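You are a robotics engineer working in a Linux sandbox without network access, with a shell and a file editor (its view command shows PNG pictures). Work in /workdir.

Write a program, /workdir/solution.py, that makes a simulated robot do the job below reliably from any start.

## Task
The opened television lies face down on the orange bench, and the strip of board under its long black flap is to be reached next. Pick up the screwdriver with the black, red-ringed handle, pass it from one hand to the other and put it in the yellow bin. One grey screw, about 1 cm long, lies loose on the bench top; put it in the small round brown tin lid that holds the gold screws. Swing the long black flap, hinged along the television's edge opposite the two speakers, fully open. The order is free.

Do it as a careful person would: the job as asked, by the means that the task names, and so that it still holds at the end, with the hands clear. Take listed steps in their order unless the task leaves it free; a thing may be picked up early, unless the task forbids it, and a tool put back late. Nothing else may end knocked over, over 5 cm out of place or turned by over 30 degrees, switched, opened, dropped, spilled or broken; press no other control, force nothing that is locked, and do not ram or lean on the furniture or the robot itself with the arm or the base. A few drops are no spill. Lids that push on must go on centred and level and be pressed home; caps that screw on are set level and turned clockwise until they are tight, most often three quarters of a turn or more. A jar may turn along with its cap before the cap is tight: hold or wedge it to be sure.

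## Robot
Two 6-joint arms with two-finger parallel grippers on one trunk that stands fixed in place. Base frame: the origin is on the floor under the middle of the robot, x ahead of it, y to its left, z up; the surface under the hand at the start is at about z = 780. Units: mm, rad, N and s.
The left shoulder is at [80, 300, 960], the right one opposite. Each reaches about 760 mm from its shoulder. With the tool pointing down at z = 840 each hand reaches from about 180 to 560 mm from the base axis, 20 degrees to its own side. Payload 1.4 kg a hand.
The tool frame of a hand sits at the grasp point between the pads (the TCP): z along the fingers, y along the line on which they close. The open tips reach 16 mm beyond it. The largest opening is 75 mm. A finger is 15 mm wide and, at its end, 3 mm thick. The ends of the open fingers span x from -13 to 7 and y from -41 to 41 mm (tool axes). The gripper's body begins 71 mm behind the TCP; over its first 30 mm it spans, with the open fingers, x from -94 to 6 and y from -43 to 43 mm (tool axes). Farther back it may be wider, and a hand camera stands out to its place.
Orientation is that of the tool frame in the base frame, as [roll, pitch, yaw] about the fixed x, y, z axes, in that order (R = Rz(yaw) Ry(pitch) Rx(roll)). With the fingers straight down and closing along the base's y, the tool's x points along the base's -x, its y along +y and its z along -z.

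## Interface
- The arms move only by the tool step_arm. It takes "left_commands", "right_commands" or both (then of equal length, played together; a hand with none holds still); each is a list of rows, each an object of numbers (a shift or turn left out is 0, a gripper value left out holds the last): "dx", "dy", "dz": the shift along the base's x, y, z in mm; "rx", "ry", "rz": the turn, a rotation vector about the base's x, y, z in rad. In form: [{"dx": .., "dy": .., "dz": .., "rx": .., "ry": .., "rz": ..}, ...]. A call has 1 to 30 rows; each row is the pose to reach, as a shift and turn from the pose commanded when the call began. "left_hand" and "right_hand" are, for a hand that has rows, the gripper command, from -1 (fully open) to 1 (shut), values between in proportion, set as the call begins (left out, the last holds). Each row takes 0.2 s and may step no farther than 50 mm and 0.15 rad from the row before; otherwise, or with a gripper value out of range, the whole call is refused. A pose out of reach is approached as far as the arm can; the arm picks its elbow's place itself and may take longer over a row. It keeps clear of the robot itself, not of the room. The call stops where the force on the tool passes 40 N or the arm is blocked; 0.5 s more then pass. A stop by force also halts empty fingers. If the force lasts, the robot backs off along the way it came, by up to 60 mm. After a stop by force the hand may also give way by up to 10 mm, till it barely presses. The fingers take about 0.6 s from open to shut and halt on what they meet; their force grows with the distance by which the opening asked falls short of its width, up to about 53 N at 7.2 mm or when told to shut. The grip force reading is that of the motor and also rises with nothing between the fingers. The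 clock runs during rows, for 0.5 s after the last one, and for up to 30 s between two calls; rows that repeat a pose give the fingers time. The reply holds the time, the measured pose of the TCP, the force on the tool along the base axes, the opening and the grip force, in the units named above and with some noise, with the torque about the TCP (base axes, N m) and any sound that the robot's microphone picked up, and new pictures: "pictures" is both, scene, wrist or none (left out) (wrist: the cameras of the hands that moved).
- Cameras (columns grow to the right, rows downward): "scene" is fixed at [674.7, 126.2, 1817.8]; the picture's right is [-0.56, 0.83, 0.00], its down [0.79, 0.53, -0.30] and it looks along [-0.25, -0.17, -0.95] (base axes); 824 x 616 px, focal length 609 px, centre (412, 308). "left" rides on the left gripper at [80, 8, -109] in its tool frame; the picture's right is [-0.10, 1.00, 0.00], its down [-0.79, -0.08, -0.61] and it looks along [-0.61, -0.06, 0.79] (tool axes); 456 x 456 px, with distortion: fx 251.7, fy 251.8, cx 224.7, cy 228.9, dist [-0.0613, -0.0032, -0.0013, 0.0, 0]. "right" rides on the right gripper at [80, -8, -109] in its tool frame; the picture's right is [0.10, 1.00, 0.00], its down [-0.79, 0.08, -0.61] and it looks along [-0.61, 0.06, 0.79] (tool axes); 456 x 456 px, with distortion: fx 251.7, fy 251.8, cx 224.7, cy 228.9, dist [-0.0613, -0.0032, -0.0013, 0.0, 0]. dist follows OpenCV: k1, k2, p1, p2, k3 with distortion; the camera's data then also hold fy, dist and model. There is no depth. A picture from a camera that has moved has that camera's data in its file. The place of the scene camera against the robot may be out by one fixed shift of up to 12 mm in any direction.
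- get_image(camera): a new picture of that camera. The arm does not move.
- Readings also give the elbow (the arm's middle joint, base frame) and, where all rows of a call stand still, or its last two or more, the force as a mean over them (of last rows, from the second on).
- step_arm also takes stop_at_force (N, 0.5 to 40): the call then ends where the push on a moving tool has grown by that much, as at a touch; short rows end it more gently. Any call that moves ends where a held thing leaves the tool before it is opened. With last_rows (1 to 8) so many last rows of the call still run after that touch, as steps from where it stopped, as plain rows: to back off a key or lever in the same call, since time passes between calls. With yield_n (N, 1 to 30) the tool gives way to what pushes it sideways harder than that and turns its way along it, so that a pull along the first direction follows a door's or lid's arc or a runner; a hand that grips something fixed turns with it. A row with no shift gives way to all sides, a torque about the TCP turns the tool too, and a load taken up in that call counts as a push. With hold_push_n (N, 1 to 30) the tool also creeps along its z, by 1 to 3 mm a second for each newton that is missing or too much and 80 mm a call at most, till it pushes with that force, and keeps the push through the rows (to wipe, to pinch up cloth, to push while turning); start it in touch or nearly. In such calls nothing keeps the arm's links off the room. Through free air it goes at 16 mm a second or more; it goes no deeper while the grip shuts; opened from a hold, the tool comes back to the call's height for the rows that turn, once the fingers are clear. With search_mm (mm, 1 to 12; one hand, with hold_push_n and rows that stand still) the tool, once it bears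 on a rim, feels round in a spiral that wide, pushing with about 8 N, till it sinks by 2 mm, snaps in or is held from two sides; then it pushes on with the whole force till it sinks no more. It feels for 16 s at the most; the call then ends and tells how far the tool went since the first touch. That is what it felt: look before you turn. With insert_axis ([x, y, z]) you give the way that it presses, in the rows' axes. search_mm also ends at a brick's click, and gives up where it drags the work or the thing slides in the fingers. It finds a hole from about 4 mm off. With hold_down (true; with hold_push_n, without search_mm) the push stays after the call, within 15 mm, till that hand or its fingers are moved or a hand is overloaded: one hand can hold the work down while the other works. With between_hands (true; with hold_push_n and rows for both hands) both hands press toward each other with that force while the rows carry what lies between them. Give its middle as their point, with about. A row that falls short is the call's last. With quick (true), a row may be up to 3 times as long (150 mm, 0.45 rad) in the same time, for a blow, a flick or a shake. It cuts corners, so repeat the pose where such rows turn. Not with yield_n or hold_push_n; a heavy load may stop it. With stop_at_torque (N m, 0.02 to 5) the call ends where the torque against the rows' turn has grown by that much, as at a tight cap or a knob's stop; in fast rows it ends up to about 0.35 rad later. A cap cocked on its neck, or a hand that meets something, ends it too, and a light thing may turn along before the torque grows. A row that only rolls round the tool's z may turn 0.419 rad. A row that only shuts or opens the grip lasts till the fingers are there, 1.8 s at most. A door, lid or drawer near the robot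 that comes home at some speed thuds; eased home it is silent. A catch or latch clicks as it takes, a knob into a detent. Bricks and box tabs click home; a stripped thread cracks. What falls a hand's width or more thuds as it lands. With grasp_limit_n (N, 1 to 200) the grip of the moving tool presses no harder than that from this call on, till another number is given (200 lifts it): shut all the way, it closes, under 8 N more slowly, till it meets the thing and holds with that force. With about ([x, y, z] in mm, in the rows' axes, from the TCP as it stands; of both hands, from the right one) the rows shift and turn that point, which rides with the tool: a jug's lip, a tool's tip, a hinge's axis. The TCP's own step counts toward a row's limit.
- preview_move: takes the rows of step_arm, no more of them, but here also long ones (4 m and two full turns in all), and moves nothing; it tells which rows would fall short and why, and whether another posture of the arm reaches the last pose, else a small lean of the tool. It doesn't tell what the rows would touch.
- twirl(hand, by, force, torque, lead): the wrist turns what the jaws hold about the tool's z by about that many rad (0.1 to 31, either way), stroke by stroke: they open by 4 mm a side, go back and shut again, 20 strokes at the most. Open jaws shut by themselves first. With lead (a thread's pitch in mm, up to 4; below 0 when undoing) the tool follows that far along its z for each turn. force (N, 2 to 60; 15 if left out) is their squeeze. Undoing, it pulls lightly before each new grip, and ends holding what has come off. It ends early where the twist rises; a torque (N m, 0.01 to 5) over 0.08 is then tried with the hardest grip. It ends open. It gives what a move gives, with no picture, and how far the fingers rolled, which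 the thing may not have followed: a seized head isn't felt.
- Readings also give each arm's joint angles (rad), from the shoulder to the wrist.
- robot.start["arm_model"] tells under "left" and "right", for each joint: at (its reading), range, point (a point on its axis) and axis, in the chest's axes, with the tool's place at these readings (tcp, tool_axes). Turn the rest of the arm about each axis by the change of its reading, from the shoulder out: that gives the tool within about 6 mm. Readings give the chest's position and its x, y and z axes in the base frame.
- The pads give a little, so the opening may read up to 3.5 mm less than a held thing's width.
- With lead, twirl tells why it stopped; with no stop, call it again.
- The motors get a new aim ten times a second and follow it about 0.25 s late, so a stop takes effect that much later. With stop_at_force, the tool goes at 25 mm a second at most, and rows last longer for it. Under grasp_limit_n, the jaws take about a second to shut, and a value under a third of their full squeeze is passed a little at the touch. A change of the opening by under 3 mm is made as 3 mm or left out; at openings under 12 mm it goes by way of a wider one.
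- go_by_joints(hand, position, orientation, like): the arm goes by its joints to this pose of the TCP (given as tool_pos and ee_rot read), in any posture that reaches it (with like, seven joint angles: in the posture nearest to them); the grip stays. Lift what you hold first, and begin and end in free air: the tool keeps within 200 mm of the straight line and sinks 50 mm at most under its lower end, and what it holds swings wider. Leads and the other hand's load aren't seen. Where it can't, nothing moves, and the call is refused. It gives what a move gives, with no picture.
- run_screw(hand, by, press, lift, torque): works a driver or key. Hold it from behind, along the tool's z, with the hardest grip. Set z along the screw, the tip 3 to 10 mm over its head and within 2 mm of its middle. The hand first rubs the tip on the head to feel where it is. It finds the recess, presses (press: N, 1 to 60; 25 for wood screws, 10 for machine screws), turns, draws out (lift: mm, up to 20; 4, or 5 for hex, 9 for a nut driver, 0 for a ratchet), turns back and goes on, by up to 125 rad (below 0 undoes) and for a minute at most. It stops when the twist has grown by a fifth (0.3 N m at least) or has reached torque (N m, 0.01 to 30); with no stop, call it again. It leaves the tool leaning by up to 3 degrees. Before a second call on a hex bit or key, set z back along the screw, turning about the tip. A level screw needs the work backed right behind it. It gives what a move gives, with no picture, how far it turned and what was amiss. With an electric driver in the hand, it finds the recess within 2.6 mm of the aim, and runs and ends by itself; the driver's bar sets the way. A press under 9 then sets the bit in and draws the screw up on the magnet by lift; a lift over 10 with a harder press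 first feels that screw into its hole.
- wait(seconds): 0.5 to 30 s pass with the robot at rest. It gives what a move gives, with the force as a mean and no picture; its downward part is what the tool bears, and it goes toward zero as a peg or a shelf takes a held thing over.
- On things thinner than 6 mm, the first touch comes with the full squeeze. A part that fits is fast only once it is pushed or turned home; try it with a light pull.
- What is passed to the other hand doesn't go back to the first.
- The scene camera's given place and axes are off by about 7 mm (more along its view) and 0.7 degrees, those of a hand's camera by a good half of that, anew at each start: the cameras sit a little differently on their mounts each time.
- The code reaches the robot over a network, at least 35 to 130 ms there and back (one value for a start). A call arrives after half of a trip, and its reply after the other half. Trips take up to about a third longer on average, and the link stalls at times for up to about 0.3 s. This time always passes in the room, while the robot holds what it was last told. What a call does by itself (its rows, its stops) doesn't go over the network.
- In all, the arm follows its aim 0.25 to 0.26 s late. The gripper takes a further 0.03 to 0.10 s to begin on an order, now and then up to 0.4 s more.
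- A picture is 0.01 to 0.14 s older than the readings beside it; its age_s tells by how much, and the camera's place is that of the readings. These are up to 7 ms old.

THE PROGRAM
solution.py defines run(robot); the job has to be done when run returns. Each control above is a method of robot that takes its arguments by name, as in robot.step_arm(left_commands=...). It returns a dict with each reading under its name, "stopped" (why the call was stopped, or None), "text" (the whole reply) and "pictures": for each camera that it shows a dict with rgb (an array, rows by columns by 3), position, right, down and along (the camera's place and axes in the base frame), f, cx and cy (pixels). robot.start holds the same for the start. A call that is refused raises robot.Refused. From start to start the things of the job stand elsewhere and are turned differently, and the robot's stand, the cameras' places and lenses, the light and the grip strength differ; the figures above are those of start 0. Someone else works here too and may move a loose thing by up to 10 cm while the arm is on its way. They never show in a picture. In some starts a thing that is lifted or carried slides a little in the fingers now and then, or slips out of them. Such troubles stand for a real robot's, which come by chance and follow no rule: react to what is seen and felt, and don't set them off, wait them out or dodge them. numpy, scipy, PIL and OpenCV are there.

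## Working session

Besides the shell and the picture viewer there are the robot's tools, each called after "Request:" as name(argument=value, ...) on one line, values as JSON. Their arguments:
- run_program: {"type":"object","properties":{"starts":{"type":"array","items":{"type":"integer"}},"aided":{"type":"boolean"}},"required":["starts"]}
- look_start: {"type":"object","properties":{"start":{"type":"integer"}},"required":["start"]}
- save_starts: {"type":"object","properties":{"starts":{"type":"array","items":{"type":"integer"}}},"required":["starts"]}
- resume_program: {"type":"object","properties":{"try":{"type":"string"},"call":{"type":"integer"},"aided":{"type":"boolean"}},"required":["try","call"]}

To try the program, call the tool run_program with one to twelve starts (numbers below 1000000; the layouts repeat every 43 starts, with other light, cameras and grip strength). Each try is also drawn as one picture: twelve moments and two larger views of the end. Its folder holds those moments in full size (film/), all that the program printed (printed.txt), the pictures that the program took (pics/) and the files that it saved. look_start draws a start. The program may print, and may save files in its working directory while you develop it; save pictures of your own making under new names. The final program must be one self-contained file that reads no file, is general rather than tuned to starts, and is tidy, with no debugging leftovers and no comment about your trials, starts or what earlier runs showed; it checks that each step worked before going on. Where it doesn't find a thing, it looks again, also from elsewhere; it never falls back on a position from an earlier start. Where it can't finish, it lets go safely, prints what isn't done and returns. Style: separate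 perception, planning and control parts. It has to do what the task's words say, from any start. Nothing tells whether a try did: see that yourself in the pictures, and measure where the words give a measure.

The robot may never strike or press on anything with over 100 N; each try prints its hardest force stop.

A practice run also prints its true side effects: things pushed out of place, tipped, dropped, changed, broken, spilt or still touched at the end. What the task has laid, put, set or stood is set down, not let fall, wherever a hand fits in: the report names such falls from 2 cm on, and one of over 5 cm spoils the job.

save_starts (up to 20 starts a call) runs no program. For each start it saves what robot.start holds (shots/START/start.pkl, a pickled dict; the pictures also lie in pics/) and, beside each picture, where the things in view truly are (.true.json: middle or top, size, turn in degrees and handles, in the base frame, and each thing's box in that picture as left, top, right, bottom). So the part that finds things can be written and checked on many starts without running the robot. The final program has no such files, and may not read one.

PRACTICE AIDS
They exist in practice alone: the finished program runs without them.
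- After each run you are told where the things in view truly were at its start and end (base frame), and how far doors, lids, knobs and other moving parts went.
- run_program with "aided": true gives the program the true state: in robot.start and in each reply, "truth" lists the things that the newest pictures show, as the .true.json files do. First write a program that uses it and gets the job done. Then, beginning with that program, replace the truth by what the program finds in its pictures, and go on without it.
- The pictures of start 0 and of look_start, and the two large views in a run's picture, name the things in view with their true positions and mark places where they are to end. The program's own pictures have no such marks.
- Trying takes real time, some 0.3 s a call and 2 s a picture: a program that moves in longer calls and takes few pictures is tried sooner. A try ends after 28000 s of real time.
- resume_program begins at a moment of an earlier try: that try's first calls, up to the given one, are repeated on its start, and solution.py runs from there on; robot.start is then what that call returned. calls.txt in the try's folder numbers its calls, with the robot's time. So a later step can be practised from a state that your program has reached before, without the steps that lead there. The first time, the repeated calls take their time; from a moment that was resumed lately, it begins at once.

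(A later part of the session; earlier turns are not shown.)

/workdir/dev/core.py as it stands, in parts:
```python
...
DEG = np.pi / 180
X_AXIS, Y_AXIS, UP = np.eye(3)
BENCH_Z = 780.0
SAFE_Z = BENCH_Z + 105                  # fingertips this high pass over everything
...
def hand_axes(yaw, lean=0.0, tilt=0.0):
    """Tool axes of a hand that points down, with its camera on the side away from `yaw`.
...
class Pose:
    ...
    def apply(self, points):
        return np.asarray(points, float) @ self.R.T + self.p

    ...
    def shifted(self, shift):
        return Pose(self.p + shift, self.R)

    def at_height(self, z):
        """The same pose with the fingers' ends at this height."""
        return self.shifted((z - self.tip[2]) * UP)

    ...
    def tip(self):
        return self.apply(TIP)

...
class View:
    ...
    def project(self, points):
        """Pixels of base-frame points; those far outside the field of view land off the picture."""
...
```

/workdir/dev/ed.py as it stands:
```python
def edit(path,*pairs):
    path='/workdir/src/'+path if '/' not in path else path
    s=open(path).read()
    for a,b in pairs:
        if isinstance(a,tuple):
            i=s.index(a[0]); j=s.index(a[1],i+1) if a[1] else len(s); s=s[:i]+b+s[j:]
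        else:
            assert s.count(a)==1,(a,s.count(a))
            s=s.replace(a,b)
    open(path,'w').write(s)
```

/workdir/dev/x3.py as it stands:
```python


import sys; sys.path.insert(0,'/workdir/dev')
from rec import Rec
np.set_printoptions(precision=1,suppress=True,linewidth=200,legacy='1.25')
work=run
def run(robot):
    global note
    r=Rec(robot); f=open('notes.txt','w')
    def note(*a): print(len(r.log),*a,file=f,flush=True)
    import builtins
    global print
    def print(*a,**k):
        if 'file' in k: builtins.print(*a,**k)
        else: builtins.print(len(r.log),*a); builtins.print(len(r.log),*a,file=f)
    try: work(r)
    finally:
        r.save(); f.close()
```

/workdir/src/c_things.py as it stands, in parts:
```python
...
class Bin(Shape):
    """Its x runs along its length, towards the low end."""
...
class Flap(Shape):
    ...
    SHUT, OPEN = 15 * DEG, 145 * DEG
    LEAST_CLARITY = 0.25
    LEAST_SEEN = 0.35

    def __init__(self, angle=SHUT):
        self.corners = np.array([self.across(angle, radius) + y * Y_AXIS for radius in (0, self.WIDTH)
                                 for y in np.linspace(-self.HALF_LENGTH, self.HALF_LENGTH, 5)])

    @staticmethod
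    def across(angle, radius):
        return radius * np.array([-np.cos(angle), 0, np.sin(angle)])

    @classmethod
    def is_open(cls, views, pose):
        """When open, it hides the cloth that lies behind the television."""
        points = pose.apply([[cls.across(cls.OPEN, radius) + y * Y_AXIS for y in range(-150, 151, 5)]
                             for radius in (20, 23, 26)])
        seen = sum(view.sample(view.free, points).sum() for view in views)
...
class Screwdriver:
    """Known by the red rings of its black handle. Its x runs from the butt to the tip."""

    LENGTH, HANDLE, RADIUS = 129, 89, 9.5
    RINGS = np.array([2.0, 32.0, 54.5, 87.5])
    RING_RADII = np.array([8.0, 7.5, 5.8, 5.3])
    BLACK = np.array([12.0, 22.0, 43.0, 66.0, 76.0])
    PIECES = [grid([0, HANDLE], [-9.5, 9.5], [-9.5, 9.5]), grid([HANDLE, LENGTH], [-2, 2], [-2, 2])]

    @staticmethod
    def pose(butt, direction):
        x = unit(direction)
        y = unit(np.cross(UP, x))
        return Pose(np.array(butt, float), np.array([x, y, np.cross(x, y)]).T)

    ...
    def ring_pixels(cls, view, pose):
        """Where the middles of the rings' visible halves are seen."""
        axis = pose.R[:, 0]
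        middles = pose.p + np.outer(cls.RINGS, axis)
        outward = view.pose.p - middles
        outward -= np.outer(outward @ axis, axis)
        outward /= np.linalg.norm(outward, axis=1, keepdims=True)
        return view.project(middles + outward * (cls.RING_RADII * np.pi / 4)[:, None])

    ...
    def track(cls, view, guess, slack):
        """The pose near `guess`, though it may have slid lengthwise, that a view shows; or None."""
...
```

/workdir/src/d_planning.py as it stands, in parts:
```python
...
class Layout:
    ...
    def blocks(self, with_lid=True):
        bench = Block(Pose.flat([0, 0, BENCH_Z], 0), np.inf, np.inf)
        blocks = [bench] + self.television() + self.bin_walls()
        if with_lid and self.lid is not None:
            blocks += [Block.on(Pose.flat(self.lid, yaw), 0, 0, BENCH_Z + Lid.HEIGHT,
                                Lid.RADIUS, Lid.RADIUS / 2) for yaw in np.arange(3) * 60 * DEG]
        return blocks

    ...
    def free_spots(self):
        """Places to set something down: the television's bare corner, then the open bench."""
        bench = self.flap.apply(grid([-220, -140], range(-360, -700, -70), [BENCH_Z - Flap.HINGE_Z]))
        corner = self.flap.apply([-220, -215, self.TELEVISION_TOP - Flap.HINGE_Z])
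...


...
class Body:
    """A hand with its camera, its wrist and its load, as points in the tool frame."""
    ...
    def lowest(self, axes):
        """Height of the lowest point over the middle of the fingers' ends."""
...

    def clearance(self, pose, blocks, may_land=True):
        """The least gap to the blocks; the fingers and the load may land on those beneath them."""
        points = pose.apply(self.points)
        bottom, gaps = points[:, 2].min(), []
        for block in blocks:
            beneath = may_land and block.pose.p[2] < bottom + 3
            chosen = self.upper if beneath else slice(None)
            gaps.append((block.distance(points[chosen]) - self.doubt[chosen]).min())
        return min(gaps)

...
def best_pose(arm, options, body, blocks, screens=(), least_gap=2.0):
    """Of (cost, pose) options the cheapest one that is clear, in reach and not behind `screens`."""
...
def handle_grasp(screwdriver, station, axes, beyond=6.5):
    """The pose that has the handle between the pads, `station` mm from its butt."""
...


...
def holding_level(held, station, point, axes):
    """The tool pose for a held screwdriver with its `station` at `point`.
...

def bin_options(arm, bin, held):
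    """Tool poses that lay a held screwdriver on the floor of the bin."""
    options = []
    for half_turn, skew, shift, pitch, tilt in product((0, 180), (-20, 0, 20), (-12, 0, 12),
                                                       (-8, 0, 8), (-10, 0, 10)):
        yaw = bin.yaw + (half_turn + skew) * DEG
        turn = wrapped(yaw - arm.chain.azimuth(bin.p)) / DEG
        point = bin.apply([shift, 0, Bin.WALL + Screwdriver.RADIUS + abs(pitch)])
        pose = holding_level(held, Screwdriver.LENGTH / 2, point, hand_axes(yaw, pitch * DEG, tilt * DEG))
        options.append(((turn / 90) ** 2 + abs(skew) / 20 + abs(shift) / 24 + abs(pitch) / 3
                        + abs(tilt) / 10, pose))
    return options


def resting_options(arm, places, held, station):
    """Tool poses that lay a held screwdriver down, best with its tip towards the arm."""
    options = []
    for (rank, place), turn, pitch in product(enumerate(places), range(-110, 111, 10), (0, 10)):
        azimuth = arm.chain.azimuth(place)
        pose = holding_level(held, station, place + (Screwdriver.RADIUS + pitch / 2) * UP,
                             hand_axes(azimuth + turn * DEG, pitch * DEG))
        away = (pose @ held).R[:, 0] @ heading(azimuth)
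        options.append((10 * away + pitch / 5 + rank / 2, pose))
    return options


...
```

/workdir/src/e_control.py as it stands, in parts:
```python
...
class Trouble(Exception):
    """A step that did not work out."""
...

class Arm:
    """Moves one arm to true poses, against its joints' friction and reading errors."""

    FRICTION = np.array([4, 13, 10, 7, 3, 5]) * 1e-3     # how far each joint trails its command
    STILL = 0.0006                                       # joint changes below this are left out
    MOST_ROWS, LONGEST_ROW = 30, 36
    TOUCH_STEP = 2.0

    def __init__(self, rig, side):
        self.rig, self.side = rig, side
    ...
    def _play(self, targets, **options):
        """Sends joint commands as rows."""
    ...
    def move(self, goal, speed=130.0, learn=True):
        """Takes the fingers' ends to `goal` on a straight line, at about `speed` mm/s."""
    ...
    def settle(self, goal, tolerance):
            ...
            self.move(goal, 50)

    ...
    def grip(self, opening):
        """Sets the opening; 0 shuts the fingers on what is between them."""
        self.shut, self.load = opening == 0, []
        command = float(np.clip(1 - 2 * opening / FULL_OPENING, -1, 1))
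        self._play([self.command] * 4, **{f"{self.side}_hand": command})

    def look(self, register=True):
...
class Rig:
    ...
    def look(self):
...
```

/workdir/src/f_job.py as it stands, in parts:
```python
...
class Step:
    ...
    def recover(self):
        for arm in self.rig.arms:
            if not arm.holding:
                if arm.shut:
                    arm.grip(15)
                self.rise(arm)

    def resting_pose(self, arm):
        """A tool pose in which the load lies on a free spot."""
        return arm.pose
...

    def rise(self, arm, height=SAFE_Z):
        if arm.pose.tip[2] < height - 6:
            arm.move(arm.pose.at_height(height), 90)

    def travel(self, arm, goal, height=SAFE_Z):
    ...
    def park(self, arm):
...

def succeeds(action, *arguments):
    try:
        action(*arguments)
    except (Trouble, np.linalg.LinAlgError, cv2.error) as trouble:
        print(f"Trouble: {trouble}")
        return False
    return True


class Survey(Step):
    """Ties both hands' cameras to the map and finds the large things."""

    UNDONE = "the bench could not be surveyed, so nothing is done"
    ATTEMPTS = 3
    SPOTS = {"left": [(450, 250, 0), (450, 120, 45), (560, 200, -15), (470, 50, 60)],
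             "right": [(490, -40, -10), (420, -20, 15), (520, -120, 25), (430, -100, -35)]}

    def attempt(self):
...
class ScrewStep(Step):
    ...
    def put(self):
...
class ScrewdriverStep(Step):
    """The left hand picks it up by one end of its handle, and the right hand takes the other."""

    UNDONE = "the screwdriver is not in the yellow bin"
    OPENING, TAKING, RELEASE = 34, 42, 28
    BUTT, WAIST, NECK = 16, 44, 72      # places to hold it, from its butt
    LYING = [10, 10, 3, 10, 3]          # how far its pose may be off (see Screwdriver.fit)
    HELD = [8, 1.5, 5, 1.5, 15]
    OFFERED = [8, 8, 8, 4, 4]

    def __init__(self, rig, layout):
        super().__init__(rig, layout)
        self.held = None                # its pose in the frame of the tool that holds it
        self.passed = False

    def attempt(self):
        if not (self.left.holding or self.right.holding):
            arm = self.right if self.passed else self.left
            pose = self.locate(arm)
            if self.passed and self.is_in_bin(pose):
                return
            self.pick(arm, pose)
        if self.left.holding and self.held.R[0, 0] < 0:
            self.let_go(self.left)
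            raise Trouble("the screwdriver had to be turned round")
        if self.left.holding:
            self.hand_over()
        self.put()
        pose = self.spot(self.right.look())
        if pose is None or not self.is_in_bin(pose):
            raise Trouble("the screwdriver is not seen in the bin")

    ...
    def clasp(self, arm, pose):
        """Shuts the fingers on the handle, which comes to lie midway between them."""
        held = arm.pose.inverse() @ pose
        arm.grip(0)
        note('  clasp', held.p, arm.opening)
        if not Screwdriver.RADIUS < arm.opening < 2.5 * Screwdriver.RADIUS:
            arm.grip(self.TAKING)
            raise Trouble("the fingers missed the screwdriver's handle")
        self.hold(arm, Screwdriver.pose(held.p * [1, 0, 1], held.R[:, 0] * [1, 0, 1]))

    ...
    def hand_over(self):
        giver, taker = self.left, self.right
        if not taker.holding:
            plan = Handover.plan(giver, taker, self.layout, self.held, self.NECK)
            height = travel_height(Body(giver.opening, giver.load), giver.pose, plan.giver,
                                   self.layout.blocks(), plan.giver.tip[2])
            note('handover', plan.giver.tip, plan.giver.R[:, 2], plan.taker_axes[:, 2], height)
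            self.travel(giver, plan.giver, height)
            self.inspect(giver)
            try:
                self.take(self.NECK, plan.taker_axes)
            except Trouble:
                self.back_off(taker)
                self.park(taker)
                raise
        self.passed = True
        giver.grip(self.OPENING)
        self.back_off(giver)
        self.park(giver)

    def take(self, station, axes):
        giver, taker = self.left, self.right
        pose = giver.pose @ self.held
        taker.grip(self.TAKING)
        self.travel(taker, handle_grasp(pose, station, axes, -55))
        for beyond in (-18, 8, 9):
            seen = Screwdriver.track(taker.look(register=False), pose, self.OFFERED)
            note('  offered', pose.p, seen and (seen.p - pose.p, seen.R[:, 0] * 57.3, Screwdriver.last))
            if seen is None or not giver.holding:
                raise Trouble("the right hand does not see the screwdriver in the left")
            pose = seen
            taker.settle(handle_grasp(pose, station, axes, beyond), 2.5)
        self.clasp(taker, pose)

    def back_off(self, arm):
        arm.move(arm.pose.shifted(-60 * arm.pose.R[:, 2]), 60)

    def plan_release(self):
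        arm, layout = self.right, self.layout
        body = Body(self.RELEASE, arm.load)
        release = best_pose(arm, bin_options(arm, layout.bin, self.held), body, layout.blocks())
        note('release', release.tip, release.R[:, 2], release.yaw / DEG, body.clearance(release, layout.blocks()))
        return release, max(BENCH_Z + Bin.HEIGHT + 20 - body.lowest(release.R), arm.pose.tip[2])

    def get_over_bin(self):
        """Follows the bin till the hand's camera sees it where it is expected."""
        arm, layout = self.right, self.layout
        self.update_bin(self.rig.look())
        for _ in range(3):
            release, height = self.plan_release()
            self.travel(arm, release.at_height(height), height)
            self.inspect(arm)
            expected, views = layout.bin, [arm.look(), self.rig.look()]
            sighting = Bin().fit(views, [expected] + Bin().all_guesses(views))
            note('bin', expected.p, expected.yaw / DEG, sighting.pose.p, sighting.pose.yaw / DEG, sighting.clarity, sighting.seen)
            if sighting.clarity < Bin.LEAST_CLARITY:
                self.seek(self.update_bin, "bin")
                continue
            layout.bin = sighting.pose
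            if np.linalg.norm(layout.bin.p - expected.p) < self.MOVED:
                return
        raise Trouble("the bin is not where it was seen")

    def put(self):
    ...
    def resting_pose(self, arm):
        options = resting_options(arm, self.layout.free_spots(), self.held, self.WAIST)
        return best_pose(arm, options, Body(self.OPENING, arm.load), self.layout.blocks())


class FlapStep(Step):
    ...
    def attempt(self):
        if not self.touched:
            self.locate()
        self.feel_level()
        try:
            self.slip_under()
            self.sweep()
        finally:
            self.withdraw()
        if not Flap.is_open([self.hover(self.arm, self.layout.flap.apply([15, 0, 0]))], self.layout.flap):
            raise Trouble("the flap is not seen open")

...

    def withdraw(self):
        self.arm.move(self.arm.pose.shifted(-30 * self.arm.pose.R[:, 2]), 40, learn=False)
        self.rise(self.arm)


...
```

```bash
cd /workdir && python3 - <<'E'
import sys; sys.path.insert(0,'dev')
from ed import edit
edit('c_things.py',
('''    RINGS = np.array([2.0, 32.0, 54.5, 87.5])
    RING_RADII = np.array([8.0, 7.5, 5.8, 5.3])
''','''    THINNEST = 13                       # of the parts of the handle that give a safe hold
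    RINGS = np.array([2.0, 32.5, 55.0, 87.5])
    RING_RADII = np.array([8.0, 7.7, 5.3, 5.6])
    RING_FACES = np.array([0, 0, 0, 1.06])      # red that faces the tip, against red that faces outward
'''),
(('''        """Where the middles of the rings' visible halves''','''    @staticmethod
    def red_spots'''),'''        """Where the middles of the rings' visible parts are seen."""
        axis = pose.R[:, 0]
        middles = pose.p + np.outer(cls.RINGS, axis)
        ahead = (view.pose.p - middles) @ axis
        outward = view.pose.p - middles - np.outer(ahead, axis)
        face = cls.RING_FACES * np.maximum(ahead, 0)
        shift = outward * (cls.RING_RADII * np.pi / 4)[:, None] + np.outer(1.5 * face, axis)
        return view.project(middles + shift / (np.linalg.norm(outward, axis=1) + face)[:, None])

'''))
edit('e_control.py',
('''class Arm:
''','''def succeeds(action, *arguments, **options):
    """Does something, and reports rather than raises what goes wrong."""
    try:
        action(*arguments, **options)
    except Exception as trouble:
        print(f"{type(trouble).__name__}: {trouble}")
        return False
    return True


class Arm:
'''),
('''        self._play([self.command] * 4, **{f"{self.side}_hand": command})
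''','''        for _ in range(3):
            if succeeds(self._play, [self.command] * 4, **{f"{self.side}_hand": command}):
                break
'''))
edit('d_planning.py',
('''def bin_options(arm, bin, held):''','''def bin_options(arm, bin, held, body):'''),
('''        point = bin.apply([shift, 0, Bin.WALL + Screwdriver.RADIUS + abs(pitch)])
        pose = holding_level(held, Screwdriver.LENGTH / 2, point, hand_axes(yaw, pitch * DEG, tilt * DEG))
        options.append(((turn / 90) ** 2 + abs(skew) / 20 + abs(shift) / 24 + abs(pitch) / 3
                        + abs(tilt) / 10, pose))
''','''        pose = holding_level(held, Screwdriver.LENGTH / 2, bin.apply(shift * X_AXIS),
                             hand_axes(yaw, pitch * DEG, tilt * DEG))
        cost = (turn / 90) ** 2 + abs(skew) / 20 + abs(shift) / 24 + abs(pitch) / 3 + abs(tilt) / 10
        options.append((cost, body.landed(pose, BENCH_Z + Bin.WALL)))
'''),
('def resting_options(arm, places, held, station):','def resting_options(arm, places, held, body):'),
('''        pose = holding_level(held, station, place + (Screwdriver.RADIUS + pitch / 2) * UP,
                             hand_axes(azimuth + turn * DEG, pitch * DEG))
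''','''        pose = holding_level(held, Screwdriver.HANDLE / 2, place,
                             hand_axes(azimuth + turn * DEG, pitch * DEG))
'''),
("options.append((10 * away + pitch / 5 + rank / 2, pose))","options.append((10 * away + pitch / 5 + rank / 2, body.landed(pose, place[2])))"),
('''    def clearance(self, pose, blocks, may_land=True):''','''    def landed(self, pose, floor):
        """The pose moved up or down till the lowest point is at the height `floor`."""
        return pose.at_height(floor - self.lowest(pose.R))

    def clearance(self, pose, blocks, may_land=True):'''))
edit('f_job.py',
(('def succeeds(action','class Survey'),''),
('''                if arm.shut:
                    arm.grip(15)
                self.rise(arm)
''','''                if arm.shut:
                    arm.grip(15)
                if arm.pose.tip[2] < SAFE_Z - 6:
                    self.back_off(arm, 30)
                self.rise(arm)
'''),
('''    def rise(self, arm, height=SAFE_Z):''','''    def back_off(self, arm, distance):
        arm.move(arm.pose.shifted(-distance * arm.pose.R[:, 2]), 50, learn=False)

    def rise(self, arm, height=SAFE_Z):'''),
('''    def back_off(self, arm):
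        arm.move(arm.pose.shifted(-60 * arm.pose.R[:, 2]), 60)

''',''),
("self.back_off(taker)","self.back_off(taker, 60)"),
('''        self.back_off(giver)
        self.park(giver)
''','''        self.back_off(giver, 60)
'''),
('''            self.hand_over()
        self.put()
''','''            self.hand_over()
        self.park(self.left)
        self.put()
'''),
(('''    def withdraw(self):''','''

def run(robot)'''),''),
('''            self.withdraw()
''','''            self.back_off(self.arm, 30)
            self.rise(self.arm)
'''),
("BUTT, WAIST, NECK = 16, 44, 72 ","BUTT, WAIST, NECK = 16, 44, 70 "),
("OFFERED = [8, 8, 8, 4, 4]","OFFERED = [4, 4, 4, 3, 3]"),
("if not Screwdriver.RADIUS < arm.opening < 2.5","if not Screwdriver.THINNEST < arm.opening < 2.5"),
(('''        pose = giver.pose @ self.held
        taker.grip(self.TAKING)''','''    def plan_release'''),'''        offered = giver.pose @ self.held
        depth = 10 + 3 * min(self.failures, 2)
        taker.grip(self.TAKING)
        self.travel(taker, handle_grasp(offered, station, axes, -55))
        for beyond in (-18, depth, depth):
            pose = Screwdriver.track(taker.look(register=False), offered, self.OFFERED)
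            note('  offered', offered.p, pose and (pose.p - offered.p, pose.R[:, 0] * 57.3, Screwdriver.last))
            if pose is None or not giver.holding:
                raise Trouble("the right hand does not see the screwdriver in the left")
            taker.settle(handle_grasp(pose, station, axes, beyond), 2.5)
        self.clasp(taker, pose)

'''),
("bin_options(arm, layout.bin, self.held), body","bin_options(arm, layout.bin, self.held, body), body"),
('''        options = resting_options(arm, self.layout.free_spots(), self.held, self.WAIST)
        return best_pose(arm, options, Body(self.OPENING, arm.load), self.layout.blocks())
''','''        body = Body(self.OPENING, arm.load)
        options = resting_options(arm, self.layout.free_spots(), self.held, body)
        return best_pose(arm, options, body, self.layout.blocks())
'''))
E
dev/build.sh dev/x3.py; grep -n "def run" -B6 src/f_job.py | tail -12; grep -n "self.held\b" src/f_job.py | head -30
```

```text
23-    def attempt(self):
24-        raise NotImplementedError
25-
26:    def run(self):
--
565-                stalls += not succeeds(self.arm.nudge, -3 * UP)
566-        note('arc', *track)
567-        raise Trouble("the finger did not meet the flap's stop")
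568-
569-
570-
571:def run(robot):
292:        self.held = None                # its pose in the frame of the tool that holds it
302:        if self.left.holding and self.held.R[0, 0] < 0:
347:        self.held = held
362:        seen = Screwdriver.track(arm.look(register=False).from_tool(), self.held, self.HELD)
363:        note('  inspect', arm.opening, self.held.p, seen and (seen.p, seen.R[:, 0] * 57.3, Screwdriver.last))
366:        self.hold(arm, seen or self.held)
396:            plan = Handover.plan(giver, taker, self.layout, self.held, self.NECK)
414:        offered = giver.pose @ self.held
429:        release = best_pose(arm, bin_options(arm, layout.bin, self.held, body), body, layout.blocks())
460:        note('set down', arm.pose.tip - release.tip, (arm.pose @ self.held).p)
468:        options = resting_options(arm, self.layout.free_spots(), self.held, body)
```

Request:
run_program(starts=[45,56,58,61,62,63,65,71])

```text
start 45: the program ran to its end; ended at 297 s after 183 calls; force stops 0; side effects: none; picture: runs/021_start45/film.png
truly, at the start (base frame, mm): black cross-head screwdriver middle [437.0, 36.0, 807.0], turned -150.0 degrees; salvage bin middle [486.0, -417.0, 817.0], turned 24.0 degrees; spare screw middle [471.0, -111.0, 784.0], turned -147.0 degrees; tin lid middle [534.0, -254.0, 784.0], turned 63.0 degrees; source board cover middle [638.0, 261.0, 808.0], turned to -0.0 degrees (shut 0.0, open 130.0); speaker lead plug middle [396.0, 285.0, 808.0], turned 170.0 degrees; key lead middle [388.0, 296.0, 802.0]; key lead plug middle [434.0, 289.0, 808.0], turned 169.0 degrees; left speaker lead middle [364.0, 312.0, 806.0]; backlight lead plug middle [455.0, 291.0, 808.0], turned 170.0 degrees; tape over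 the leads middle [445.0, 320.0, 800.0], its own corners [[410.0, 304.0, 799.0], [484.0, 320.0, 799.0], [481.0, 336.0, 799.0], [406.0, 320.0, 799.0]], 100% lying open; board screw middle [387.0, 238.0, 804.0], turned -85.0 degrees; right speaker lead middle [377.0, 232.0, 803.0]; tape on the bracket middle [350.0, 242.0, 801.0], its own corners [[338.0, 281.0, 801.0], [345.0, 201.0, 801.0], [363.0, 203.0, 801.0], [355.0, 283.0, 801.0]], 100% lying open; left speaker middle [327.0, 354.0, 813.0], turned -85.0 degrees; television bezel middle [483.0, 252.0, 789.0], turned -85.0 degrees
truly, at the end (base frame, mm): black cross-head screwdriver middle [489.0, -426.0, 790.0], turned 113.0 degrees; salvage bin middle [484.0, -418.0, 817.0], turned 24.0 degrees; tin lid middle [534.0, -254.0, 784.0], turned 63.0 degrees; source board cover middle [671.0, 265.0, 813.0], turned to 130.0 degrees (shut 0.0, open 130.0); left speaker middle [330.0, 355.0, 813.0], turned -85.0 degrees; backlight lead middle [412.0, 418.0, 801.0]; tape on the backlight lead middle [423.0, 451.0, 799.0], its own corners [[391.0, 432.0, 799.0], [459.0, 454.0, 799.0], [454.0, 470.0, 799.0], [386.0, 449.0, 799.0]], 100% lying open; left speaker lead middle [366.0, 313.0, 806.0]; key lead middle [390.0, 298.0, 802.0]; tape over the leads middle [448.0, 321.0, 800.0], its own corners [[412.0, 305.0, 799.0], [487.0, 320.0, 799.0], [483.0, 337.0, 799.0], [409.0, 321.0, 799.0]], 100% lying open; tape on the bracket middle [352.0, 244.0, 801.0], its own corners [[340.0, 283.0, 801.0], [347.0, 203.0, 801.0], [365.0, 204.0, 801.0], [358.0, 284.0, 801.0]], 100% lying open; key and sensor board middle [321.0, 237.0, 795.0], turned -85.0 degrees; right speaker lead middle [379.0, 234.0, 803.0]; television bezel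 middle [485.0, 253.0, 789.0], turned -85.0 degrees; opened television middle [492.0, 254.0, 801.0], turned -85.0 degrees; main board middle [463.0, 204.0, 812.0], turned 169.0 degrees
truly, parts that move: source board cover turns from 0 (shut) to 130 (open) degrees: -0 at the start, -0 to 130 on the way, 130 at the end
183 Done.

start 56: the program ran to its end; ended at 308 s after 186 calls; force stops 1, the hardest at 40 N; side effects: none; picture: runs/021_start56/film.png
truly, at the start (base frame, mm): black cross-head screwdriver middle [437.0, 36.0, 807.0], turned -150.0 degrees; salvage bin middle [481.0, -331.0, 817.0], turned 37.0 degrees; tin lid middle [465.0, -179.0, 784.0], turned -179.0 degrees; source board cover middle [638.0, 261.0, 808.0], turned to -0.0 degrees (shut 0.0, open 130.0); speaker lead plug middle [396.0, 285.0, 808.0], turned 170.0 degrees; key lead middle [388.0, 296.0, 802.0]; key lead plug middle [434.0, 289.0, 808.0], turned 169.0 degrees; left speaker lead middle [364.0, 312.0, 806.0]; backlight lead plug middle [455.0, 291.0, 808.0], turned 170.0 degrees; tape over the leads middle [445.0, 320.0, 800.0], its own corners [[410.0, 304.0, 799.0], [484.0, 320.0, 799.0], [481.0, 336.0, 799.0], [406.0, 320.0, 799.0]], 100% lying open; board screw middle [387.0, 238.0, 804.0], turned -85.0 degrees; right speaker lead middle [377.0, 232.0, 803.0]; tape on the bracket middle [350.0, 242.0, 801.0], its own corners [[338.0, 281.0, 801.0], [345.0, 201.0, 801.0], [363.0, 203.0, 801.0], [355.0, 283.0, 801.0]], 100% lying open; left speaker middle [327.0, 354.0, 813.0], turned -85.0 degrees; television bezel middle [483.0, 252.0, 789.0], turned -85.0 degrees; key and sensor board middle [319.0, 236.0, 795.0], turned -85.0 degrees
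truly, at the end (base frame, mm): black cross-head screwdriver middle [477.0, -332.0, 790.0], turned 125.0 degrees; salvage bin middle [481.0, -331.0, 817.0], turned 37.0 degrees; tin lid middle [465.0, -179.0, 784.0], turned -179.0 degrees; source board cover middle [670.0, 264.0, 814.0], turned to 130.0 degrees (shut 0.0, open 130.0); left speaker middle [329.0, 355.0, 813.0], turned -85.0 degrees; backlight lead middle [411.0, 417.0, 801.0]; tape on the backlight lead middle [421.0, 451.0, 799.0], its own corners [[390.0, 432.0, 799.0], [458.0, 453.0, 799.0], [453.0, 470.0, 799.0], [385.0, 448.0, 799.0]], 100% lying open; left speaker lead middle [365.0, 313.0, 806.0]; key lead middle [389.0, 297.0, 802.0]; tape over the leads middle [447.0, 321.0, 800.0], its own corners [[411.0, 304.0, 799.0], [486.0, 320.0, 799.0], [483.0, 337.0, 799.0], [408.0, 321.0, 799.0]], 100% lying open; key lead plug middle [435.0, 289.0, 808.0], turned 170.0 degrees; tape on the bracket middle [352.0, 243.0, 801.0], its own corners [[339.0, 282.0, 801.0], [346.0, 202.0, 801.0], [364.0, 204.0, 801.0], [357.0, 284.0, 801.0]], 100% lying open; key and sensor board middle [320.0, 237.0, 795.0], turned -85.0 degrees; right speaker lead middle [378.0, 233.0, 803.0]; television bezel middle [484.0, 253.0, 789.0], turned -85.0 degrees; opened television middle [491.0, 253.0, 801.0], turned -85.0 degrees
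truly, parts that move: source board cover turns from 0 (shut) to 130 (open) degrees: -0 at the start, -0 to 130 on the way, 130 at the end
78 Trouble: the screw is not seen in the lid
186 Done.

start 58: the program ran to its end; ended at 300 s after 183 calls; force stops 0; side effects: none; picture: runs/021_start58/film.png
truly, at the start (base frame, mm): black cross-head screwdriver middle [437.0, -14.0, 807.0], turned -150.0 degrees; salvage bin middle [454.0, -444.0, 817.0], turned -100.0 degrees; spare screw middle [442.0, -317.0, 784.0], turned -9.0 degrees; tin lid middle [575.0, -244.0, 784.0], turned 0.0 degrees; source board cover middle [638.0, 211.0, 808.0], turned to -0.0 degrees (shut 0.0, open 130.0); left speaker lead middle [364.0, 262.0, 806.0]; key lead middle [388.0, 246.0, 802.0]; tape over the leads middle [445.0, 270.0, 800.0], its own corners [[410.0, 254.0, 799.0], [484.0, 270.0, 799.0], [481.0, 286.0, 799.0], [406.0, 270.0, 799.0]], 100% lying open; speaker lead plug middle [396.0, 235.0, 808.0], turned 170.0 degrees; left speaker middle [327.0, 304.0, 813.0], turned -85.0 degrees; backlight lead middle [409.0, 367.0, 801.0]; key lead plug middle [434.0, 239.0, 808.0], turned 169.0 degrees; backlight lead plug middle [455.0, 241.0, 808.0], turned 170.0 degrees; tape on the backlight lead middle [420.0, 400.0, 799.0], its own corners [[388.0, 381.0, 799.0], [456.0, 403.0, 799.0], [451.0, 419.0, 799.0], [383.0, 397.0, 799.0]], 100% lying open; board screw middle [387.0, 188.0, 804.0], turned -85.0 degrees; right speaker lead middle [377.0, 182.0, 803.0]
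truly, at the end (base frame, mm): black cross-head screwdriver middle [449.0, -447.0, 790.0], turned 167.0 degrees; salvage bin middle [455.0, -442.0, 817.0], turned -100.0 degrees; tin lid middle [575.0, -244.0, 784.0], turned 0.0 degrees; source board cover middle [671.0, 215.0, 813.0], turned to 130.0 degrees (shut 0.0, open 130.0); left speaker middle [330.0, 305.0, 813.0], turned -85.0 degrees; tape on the backlight lead middle [423.0, 401.0, 799.0], its own corners [[391.0, 382.0, 799.0], [459.0, 404.0, 799.0], [454.0, 420.0, 799.0], [386.0, 399.0, 799.0]], 100% lying open; backlight lead middle [412.0, 368.0, 801.0]; left speaker lead middle [366.0, 263.0, 806.0]; key lead middle [390.0, 248.0, 802.0]; tape over the leads middle [448.0, 271.0, 800.0], its own corners [[412.0, 255.0, 799.0], [487.0, 271.0, 799.0], [484.0, 287.0, 799.0], [409.0, 271.0, 799.0]], 100% lying open; key lead plug middle [437.0, 240.0, 808.0], turned 168.0 degrees; tape on the bracket middle [353.0, 194.0, 801.0], its own corners [[340.0, 233.0, 801.0], [347.0, 153.0, 801.0], [365.0, 154.0, 801.0], [358.0, 234.0, 801.0]], 100% lying open; key and sensor board middle [321.0, 187.0, 795.0], turned -85.0 degrees; shielded inverter board middle [416.0, 651.0, 727.0], turned 178.0 degrees; right speaker lead middle [379.0, 184.0, 803.0]; yellow wire middle [424.0, 641.0, 712.0]
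truly, parts that move: source board cover turns from 0 (shut) to 130 (open) degrees: -0 at the start, -0 to 130 on the way, 130 at the end
183 Done.

start 61: the program ran to its end; ended at 325 s after 196 calls; force stops 0; side effects: none; picture: runs/021_start61/film.png
truly, at the start (base frame, mm): black cross-head screwdriver middle [437.0, -14.0, 807.0], turned -150.0 degrees; salvage bin middle [440.0, -447.0, 817.0], turned 174.0 degrees; spare screw middle [425.0, -122.0, 784.0], turned -41.0 degrees; tin lid middle [494.0, -282.0, 784.0], turned -9.0 degrees; source board cover middle [638.0, 211.0, 808.0], turned to -0.0 degrees (shut 0.0, open 130.0); left speaker lead middle [364.0, 262.0, 806.0]; key lead middle [388.0, 246.0, 802.0]; left speaker middle [327.0, 304.0, 813.0], turned -85.0 degrees; speaker lead plug middle [396.0, 235.0, 808.0], turned 170.0 degrees; tape over the leads middle [445.0, 270.0, 800.0], its own corners [[410.0, 254.0, 799.0], [484.0, 270.0, 799.0], [481.0, 286.0, 799.0], [406.0, 270.0, 799.0]], 100% lying open; key lead plug middle [434.0, 239.0, 808.0], turned 169.0 degrees; backlight lead middle [409.0, 367.0, 801.0]; backlight lead plug middle [455.0, 241.0, 808.0], turned 170.0 degrees; spare screw middle [483.0, -289.0, 786.0], turned 86.0 degrees; tape on the backlight lead middle [420.0, 400.0, 799.0], its own corners [[388.0, 381.0, 799.0], [456.0, 403.0, 799.0], [451.0, 419.0, 799.0], [383.0, 397.0, 799.0]], 100% lying open; board screw middle [387.0, 188.0, 804.0], turned -85.0 degrees
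truly, at the end (base frame, mm): black cross-head screwdriver middle [441.0, -442.0, 790.0], turned 81.0 degrees; salvage bin middle [439.0, -447.0, 817.0], turned 174.0 degrees; tin lid middle [494.0, -282.0, 784.0], turned -9.0 degrees; source board cover middle [669.0, 214.0, 813.0], turned to 130.0 degrees (shut 0.0, open 130.0); left speaker middle [328.0, 304.0, 813.0], turned -85.0 degrees; tape on the backlight lead middle [420.0, 400.0, 799.0], its own corners [[389.0, 381.0, 799.0], [457.0, 403.0, 799.0], [452.0, 419.0, 799.0], [384.0, 398.0, 799.0]], 100% lying open; backlight lead middle [410.0, 367.0, 801.0]; left speaker lead middle [364.0, 262.0, 806.0]; key lead middle [388.0, 247.0, 802.0]; speaker lead plug middle [397.0, 235.0, 808.0], turned 169.0 degrees; tape over the leads middle [446.0, 270.0, 800.0], its own corners [[410.0, 254.0, 799.0], [485.0, 270.0, 799.0], [482.0, 287.0, 799.0], [407.0, 270.0, 799.0]], 100% lying open; key lead plug middle [435.0, 239.0, 808.0], turned 168.0 degrees; tape on the bracket middle [351.0, 192.0, 801.0], its own corners [[338.0, 231.0, 801.0], [345.0, 152.0, 801.0], [363.0, 153.0, 801.0], [356.0, 233.0, 801.0]], 100% lying open; shielded inverter board middle [416.0, 651.0, 727.0], turned 178.0 degrees; key and sensor board middle [319.0, 186.0, 795.0], turned -85.0 degrees; backlight lead plug middle [456.0, 241.0, 808.0], turned 169.0 degrees
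truly, parts that move: source board cover turns from 0 (shut) to 130 (open) degrees: -0 at the start, -0 to 130 on the way, 130 at the end
70 Trouble: the bin has been moved
196 Done.

start 62: the program ran to its end; ended at 330 s after 166 calls; force stops 0; side effects: none; picture: runs/021_start62/film.png
truly, at the start (base frame, mm): black cross-head screwdriver middle [437.0, 86.0, 807.0], turned -150.0 degrees; salvage bin middle [515.0, -335.0, 817.0], turned 11.0 degrees; spare screw middle [470.0, -34.0, 784.0], turned -177.0 degrees; tin lid middle [570.0, -156.0, 784.0], turned 86.0 degrees; source board cover middle [638.0, 311.0, 808.0], turned to -0.0 degrees (shut 0.0, open 130.0); board screw middle [387.0, 288.0, 804.0], turned -85.0 degrees; speaker lead plug middle [396.0, 335.0, 808.0], turned 170.0 degrees; right speaker lead middle [377.0, 282.0, 803.0]; key lead plug middle [434.0, 339.0, 808.0], turned 169.0 degrees; key lead middle [388.0, 346.0, 802.0]; tape on the bracket middle [350.0, 292.0, 801.0], its own corners [[338.0, 331.0, 801.0], [345.0, 251.0, 801.0], [363.0, 253.0, 801.0], [355.0, 333.0, 801.0]], 100% lying open; backlight lead plug middle [455.0, 341.0, 808.0], turned 170.0 degrees; left speaker lead middle [364.0, 362.0, 806.0]; main board middle [461.0, 253.0, 812.0], turned 170.0 degrees; tape over the leads middle [445.0, 370.0, 800.0], its own corners [[410.0, 354.0, 799.0], [484.0, 370.0, 799.0], [481.0, 386.0, 799.0], [406.0, 370.0, 799.0]], 100% lying open; key and sensor board middle [319.0, 286.0, 795.0], turned -85.0 degrees
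truly, at the end (base frame, mm): black cross-head screwdriver middle [437.0, 87.0, 807.0], turned -150.0 degrees; salvage bin middle [515.0, -335.0, 817.0], turned 11.0 degrees; tin lid middle [570.0, -156.0, 784.0], turned 86.0 degrees; source board cover middle [670.0, 314.0, 813.0], turned to 130.0 degrees (shut 0.0, open 130.0); right speaker lead middle [377.0, 283.0, 803.0]; television bezel middle [484.0, 303.0, 789.0], turned -85.0 degrees; main board middle [461.0, 254.0, 812.0], turned 169.0 degrees; opened television middle [491.0, 303.0, 801.0], turned -85.0 degrees; right speaker middle [352.0, 158.0, 813.0], turned -85.0 degrees; ribbon strand middle [567.0, 284.0, 802.0]; ribbon strand middle [566.0, 280.0, 802.0]; ribbon strand middle [565.0, 275.0, 803.0]; ribbon strand middle [564.0, 271.0, 802.0]; ribbon strand middle [563.0, 267.0, 802.0]; tape on the ribbon middle [571.0, 264.0, 801.0], its own corners [[591.0, 297.0, 799.0], [539.0, 243.0, 799.0], [550.0, 232.0, 799.0], [602.0, 286.0, 799.0]], 100% lying open
truly, parts that move: source board cover turns from 0 (shut) to 130 (open) degrees: -0 at the start, -0 to 130 on the way, 130 at the end
84 Trouble: the left hand has no clear way to [473. 107. 808.]
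88 Trouble: the left hand has no clear way to [473. 107. 808.]
92 Trouble: the left hand has no clear way to [473. 107. 808.]
96 Trouble: the left hand has no clear way to [473. 107. 808.]
100 Trouble: the left hand has no clear way to [473. 107. 808.]
104 Trouble: the left hand has no clear way to [474. 107. 808.]
108 Trouble: the left hand has no clear way to [474. 107. 808.]
112 Trouble: the left hand has no clear way to [473. 107. 808.]
166 Not done: the screwdriver is not in the yellow bin.

start 63: the program ran to its end; ended at 300 s after 182 calls; force stops 0; side effects: none; picture: runs/021_start63/film.png
truly, at the start (base frame, mm): black cross-head screwdriver middle [437.0, 86.0, 807.0], turned -150.0 degrees; salvage bin middle [500.0, -402.0, 817.0], turned -103.0 degrees; tin lid middle [557.0, -198.0, 784.0], turned 71.0 degrees; source board cover middle [638.0, 311.0, 808.0], turned to -0.0 degrees (shut 0.0, open 130.0); board screw middle [387.0, 288.0, 804.0], turned -85.0 degrees; speaker lead plug middle [396.0, 335.0, 808.0], turned 170.0 degrees; right speaker lead middle [377.0, 282.0, 803.0]; key lead plug middle [434.0, 339.0, 808.0], turned 169.0 degrees; key lead middle [388.0, 346.0, 802.0]; tape on the bracket middle [350.0, 292.0, 801.0], its own corners [[338.0, 331.0, 801.0], [345.0, 251.0, 801.0], [363.0, 253.0, 801.0], [355.0, 333.0, 801.0]], 100% lying open; backlight lead plug middle [455.0, 341.0, 808.0], turned 170.0 degrees; left speaker lead middle [364.0, 362.0, 806.0]; main board middle [461.0, 253.0, 812.0], turned 170.0 degrees; tape over the leads middle [445.0, 370.0, 800.0], its own corners [[410.0, 354.0, 799.0], [484.0, 370.0, 799.0], [481.0, 386.0, 799.0], [406.0, 370.0, 799.0]], 100% lying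 open; key and sensor board middle [319.0, 286.0, 795.0], turned -85.0 degrees; television bezel middle [483.0, 302.0, 789.0], turned -85.0 degrees
truly, at the end (base frame, mm): black cross-head screwdriver middle [504.0, -398.0, 790.0], turned 168.0 degrees; salvage bin middle [500.0, -403.0, 817.0], turned -103.0 degrees; tin lid middle [557.0, -198.0, 784.0], turned 71.0 degrees; source board cover middle [670.0, 315.0, 813.0], turned to 130.0 degrees (shut 0.0, open 130.0); left speaker middle [329.0, 405.0, 813.0], turned -85.0 degrees; left speaker lead middle [365.0, 363.0, 806.0]; backlight lead middle [411.0, 467.0, 801.0]; tape on the backlight lead middle [421.0, 501.0, 799.0], its own corners [[390.0, 482.0, 799.0], [458.0, 503.0, 799.0], [453.0, 520.0, 799.0], [385.0, 498.0, 799.0]], 100% lying open; key lead middle [389.0, 347.0, 802.0]; tape on the bracket middle [351.0, 293.0, 801.0], its own corners [[339.0, 332.0, 801.0], [346.0, 252.0, 801.0], [364.0, 254.0, 801.0], [357.0, 334.0, 801.0]], 100% lying open; key and sensor board middle [320.0, 287.0, 795.0], turned -85.0 degrees; tape over the leads middle [447.0, 371.0, 800.0], its own corners [[411.0, 354.0, 799.0], [486.0, 370.0, 799.0], [482.0, 387.0, 799.0], [408.0, 371.0, 799.0]], 100% lying open; right speaker lead middle [378.0, 283.0, 803.0]; television bezel middle [484.0, 303.0, 789.0], turned -85.0 degrees; main board middle [462.0, 254.0, 812.0], turned 169.0 degrees; opened television middle [491.0, 304.0, 801.0], turned -85.0 degrees
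truly, parts that move: source board cover turns from 0 (shut) to 130 (open) degrees: -0 at the start, -0 to 130 on the way, 130 at the end
182 Done.

start 65: the program ran to its end; ended at 311 s after 180 calls; force stops 0; side effects: none; picture: runs/021_start65/film.png
truly, at the start (base frame, mm): black cross-head screwdriver middle [437.0, 36.0, 807.0], turned -150.0 degrees; salvage bin middle [534.0, -353.0, 817.0], turned 176.0 degrees; spare screw middle [417.0, -146.0, 784.0], turned 167.0 degrees; tin lid middle [459.0, -182.0, 784.0], turned 90.0 degrees; source board cover middle [638.0, 261.0, 808.0], turned to -0.0 degrees (shut 0.0, open 130.0); speaker lead plug middle [396.0, 285.0, 808.0], turned 170.0 degrees; key lead middle [388.0, 296.0, 802.0]; key lead plug middle [434.0, 289.0, 808.0], turned 169.0 degrees; left speaker lead middle [364.0, 312.0, 806.0]; backlight lead plug middle [455.0, 291.0, 808.0], turned 170.0 degrees; tape over the leads middle [445.0, 320.0, 800.0], its own corners [[410.0, 304.0, 799.0], [484.0, 320.0, 799.0], [481.0, 336.0, 799.0], [406.0, 320.0, 799.0]], 100% lying open; board screw middle [387.0, 238.0, 804.0], turned -85.0 degrees; right speaker lead middle [377.0, 232.0, 803.0]; tape on the bracket middle [350.0, 242.0, 801.0], its own corners [[338.0, 281.0, 801.0], [345.0, 201.0, 801.0], [363.0, 203.0, 801.0], [355.0, 283.0, 801.0]], 100% lying open; left speaker middle [327.0, 354.0, 813.0], turned -85.0 degrees; television bezel middle [483.0, 252.0, 789.0], turned -85.0 degrees
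truly, at the end (base frame, mm): black cross-head screwdriver middle [539.0, -351.0, 790.0], turned 89.0 degrees; salvage bin middle [534.0, -353.0, 817.0], turned 176.0 degrees; tin lid middle [459.0, -182.0, 784.0], turned 90.0 degrees; source board cover middle [674.0, 265.0, 813.0], turned to 130.0 degrees (shut 0.0, open 130.0); left speaker middle [333.0, 357.0, 813.0], turned -85.0 degrees; backlight lead middle [415.0, 419.0, 801.0]; tape on the backlight lead middle [426.0, 452.0, 799.0], its own corners [[394.0, 434.0, 799.0], [463.0, 455.0, 799.0], [458.0, 471.0, 799.0], [389.0, 450.0, 799.0]], 100% lying open; left speaker lead middle [369.0, 314.0, 806.0]; key lead middle [393.0, 299.0, 802.0]; tape over the leads middle [451.0, 322.0, 800.0], its own corners [[415.0, 306.0, 799.0], [490.0, 321.0, 799.0], [487.0, 338.0, 799.0], [412.0, 322.0, 799.0]], 100% lying open; tape on the bracket middle [355.0, 245.0, 801.0], its own corners [[343.0, 284.0, 801.0], [350.0, 204.0, 801.0], [368.0, 206.0, 801.0], [361.0, 285.0, 801.0]], 100% lying open; key and sensor board middle [323.0, 239.0, 795.0], turned -85.0 degrees; right speaker lead middle [382.0, 235.0, 803.0]; television bezel middle [488.0, 254.0, 789.0], turned -85.0 degrees; opened television middle [495.0, 255.0, 801.0], turned -85.0 degrees; spare screw middle [450.0, -193.0, 786.0], turned 164.0 degrees
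truly, parts that move: source board cover turns from 0 (shut) to 130 (open) degrees: -0 at the start, -0 to 130 on the way, 130 at the end
180 Done.

start 71: the program ran to its end; ended at 337 s after 194 calls; force stops 0; side effects: none; picture: runs/021_start71/film.png
truly, at the start (base frame, mm): black cross-head screwdriver middle [437.0, 36.0, 807.0], turned -150.0 degrees; salvage bin middle [450.0, -320.0, 817.0], turned 0.0 degrees; spare screw middle [411.0, -117.0, 784.0], turned -46.0 degrees; tin lid middle [561.0, -282.0, 784.0], turned -74.0 degrees; source board cover middle [638.0, 261.0, 808.0], turned to -0.0 degrees (shut 0.0, open 130.0); speaker lead plug middle [396.0, 285.0, 808.0], turned 170.0 degrees; key lead middle [388.0, 296.0, 802.0]; key lead plug middle [434.0, 289.0, 808.0], turned 169.0 degrees; left speaker lead middle [364.0, 312.0, 806.0]; backlight lead plug middle [455.0, 291.0, 808.0], turned 170.0 degrees; tape over the leads middle [445.0, 320.0, 800.0], its own corners [[410.0, 304.0, 799.0], [484.0, 320.0, 799.0], [481.0, 336.0, 799.0], [406.0, 320.0, 799.0]], 100% lying open; board screw middle [387.0, 238.0, 804.0], turned -85.0 degrees; right speaker lead middle [377.0, 232.0, 803.0]; tape on the bracket middle [350.0, 242.0, 801.0], its own corners [[338.0, 281.0, 801.0], [345.0, 201.0, 801.0], [363.0, 203.0, 801.0], [355.0, 283.0, 801.0]], 100% lying open; left speaker middle [327.0, 354.0, 813.0], turned -85.0 degrees; television bezel middle [483.0, 252.0, 789.0], turned -85.0 degrees
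truly, at the end (base frame, mm): black cross-head screwdriver middle [449.0, -331.0, 790.0], turned 85.0 degrees; salvage bin middle [445.0, -333.0, 817.0], turned -1.0 degrees; tin lid middle [561.0, -282.0, 784.0], turned -74.0 degrees; source board cover middle [669.0, 265.0, 813.0], turned to 130.0 degrees (shut 0.0, open 130.0); left speaker middle [328.0, 354.0, 813.0], turned -85.0 degrees; backlight lead middle [410.0, 417.0, 801.0]; left speaker lead middle [364.0, 312.0, 806.0]; key lead middle [388.0, 297.0, 802.0]; speaker lead plug middle [397.0, 285.0, 808.0], turned 169.0 degrees; tape over the leads middle [446.0, 321.0, 800.0], its own corners [[411.0, 304.0, 799.0], [485.0, 320.0, 799.0], [482.0, 337.0, 799.0], [407.0, 320.0, 799.0]], 100% lying open; key lead plug middle [435.0, 289.0, 808.0], turned 169.0 degrees; tape on the bracket middle [351.0, 242.0, 801.0], its own corners [[338.0, 281.0, 801.0], [346.0, 202.0, 801.0], [364.0, 203.0, 801.0], [356.0, 283.0, 801.0]], 100% lying open; key and sensor board middle [319.0, 236.0, 795.0], turned -85.0 degrees; backlight lead plug middle [456.0, 291.0, 808.0], turned 169.0 degrees; right speaker lead middle [377.0, 233.0, 803.0]; television bezel middle [483.0, 253.0, 789.0], turned -85.0 degrees
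truly, parts that move: source board cover turns from 0 (shut) to 130 (open) degrees: -0 at the start, -0 to 130 on the way, 130 at the end
194 Done.
```

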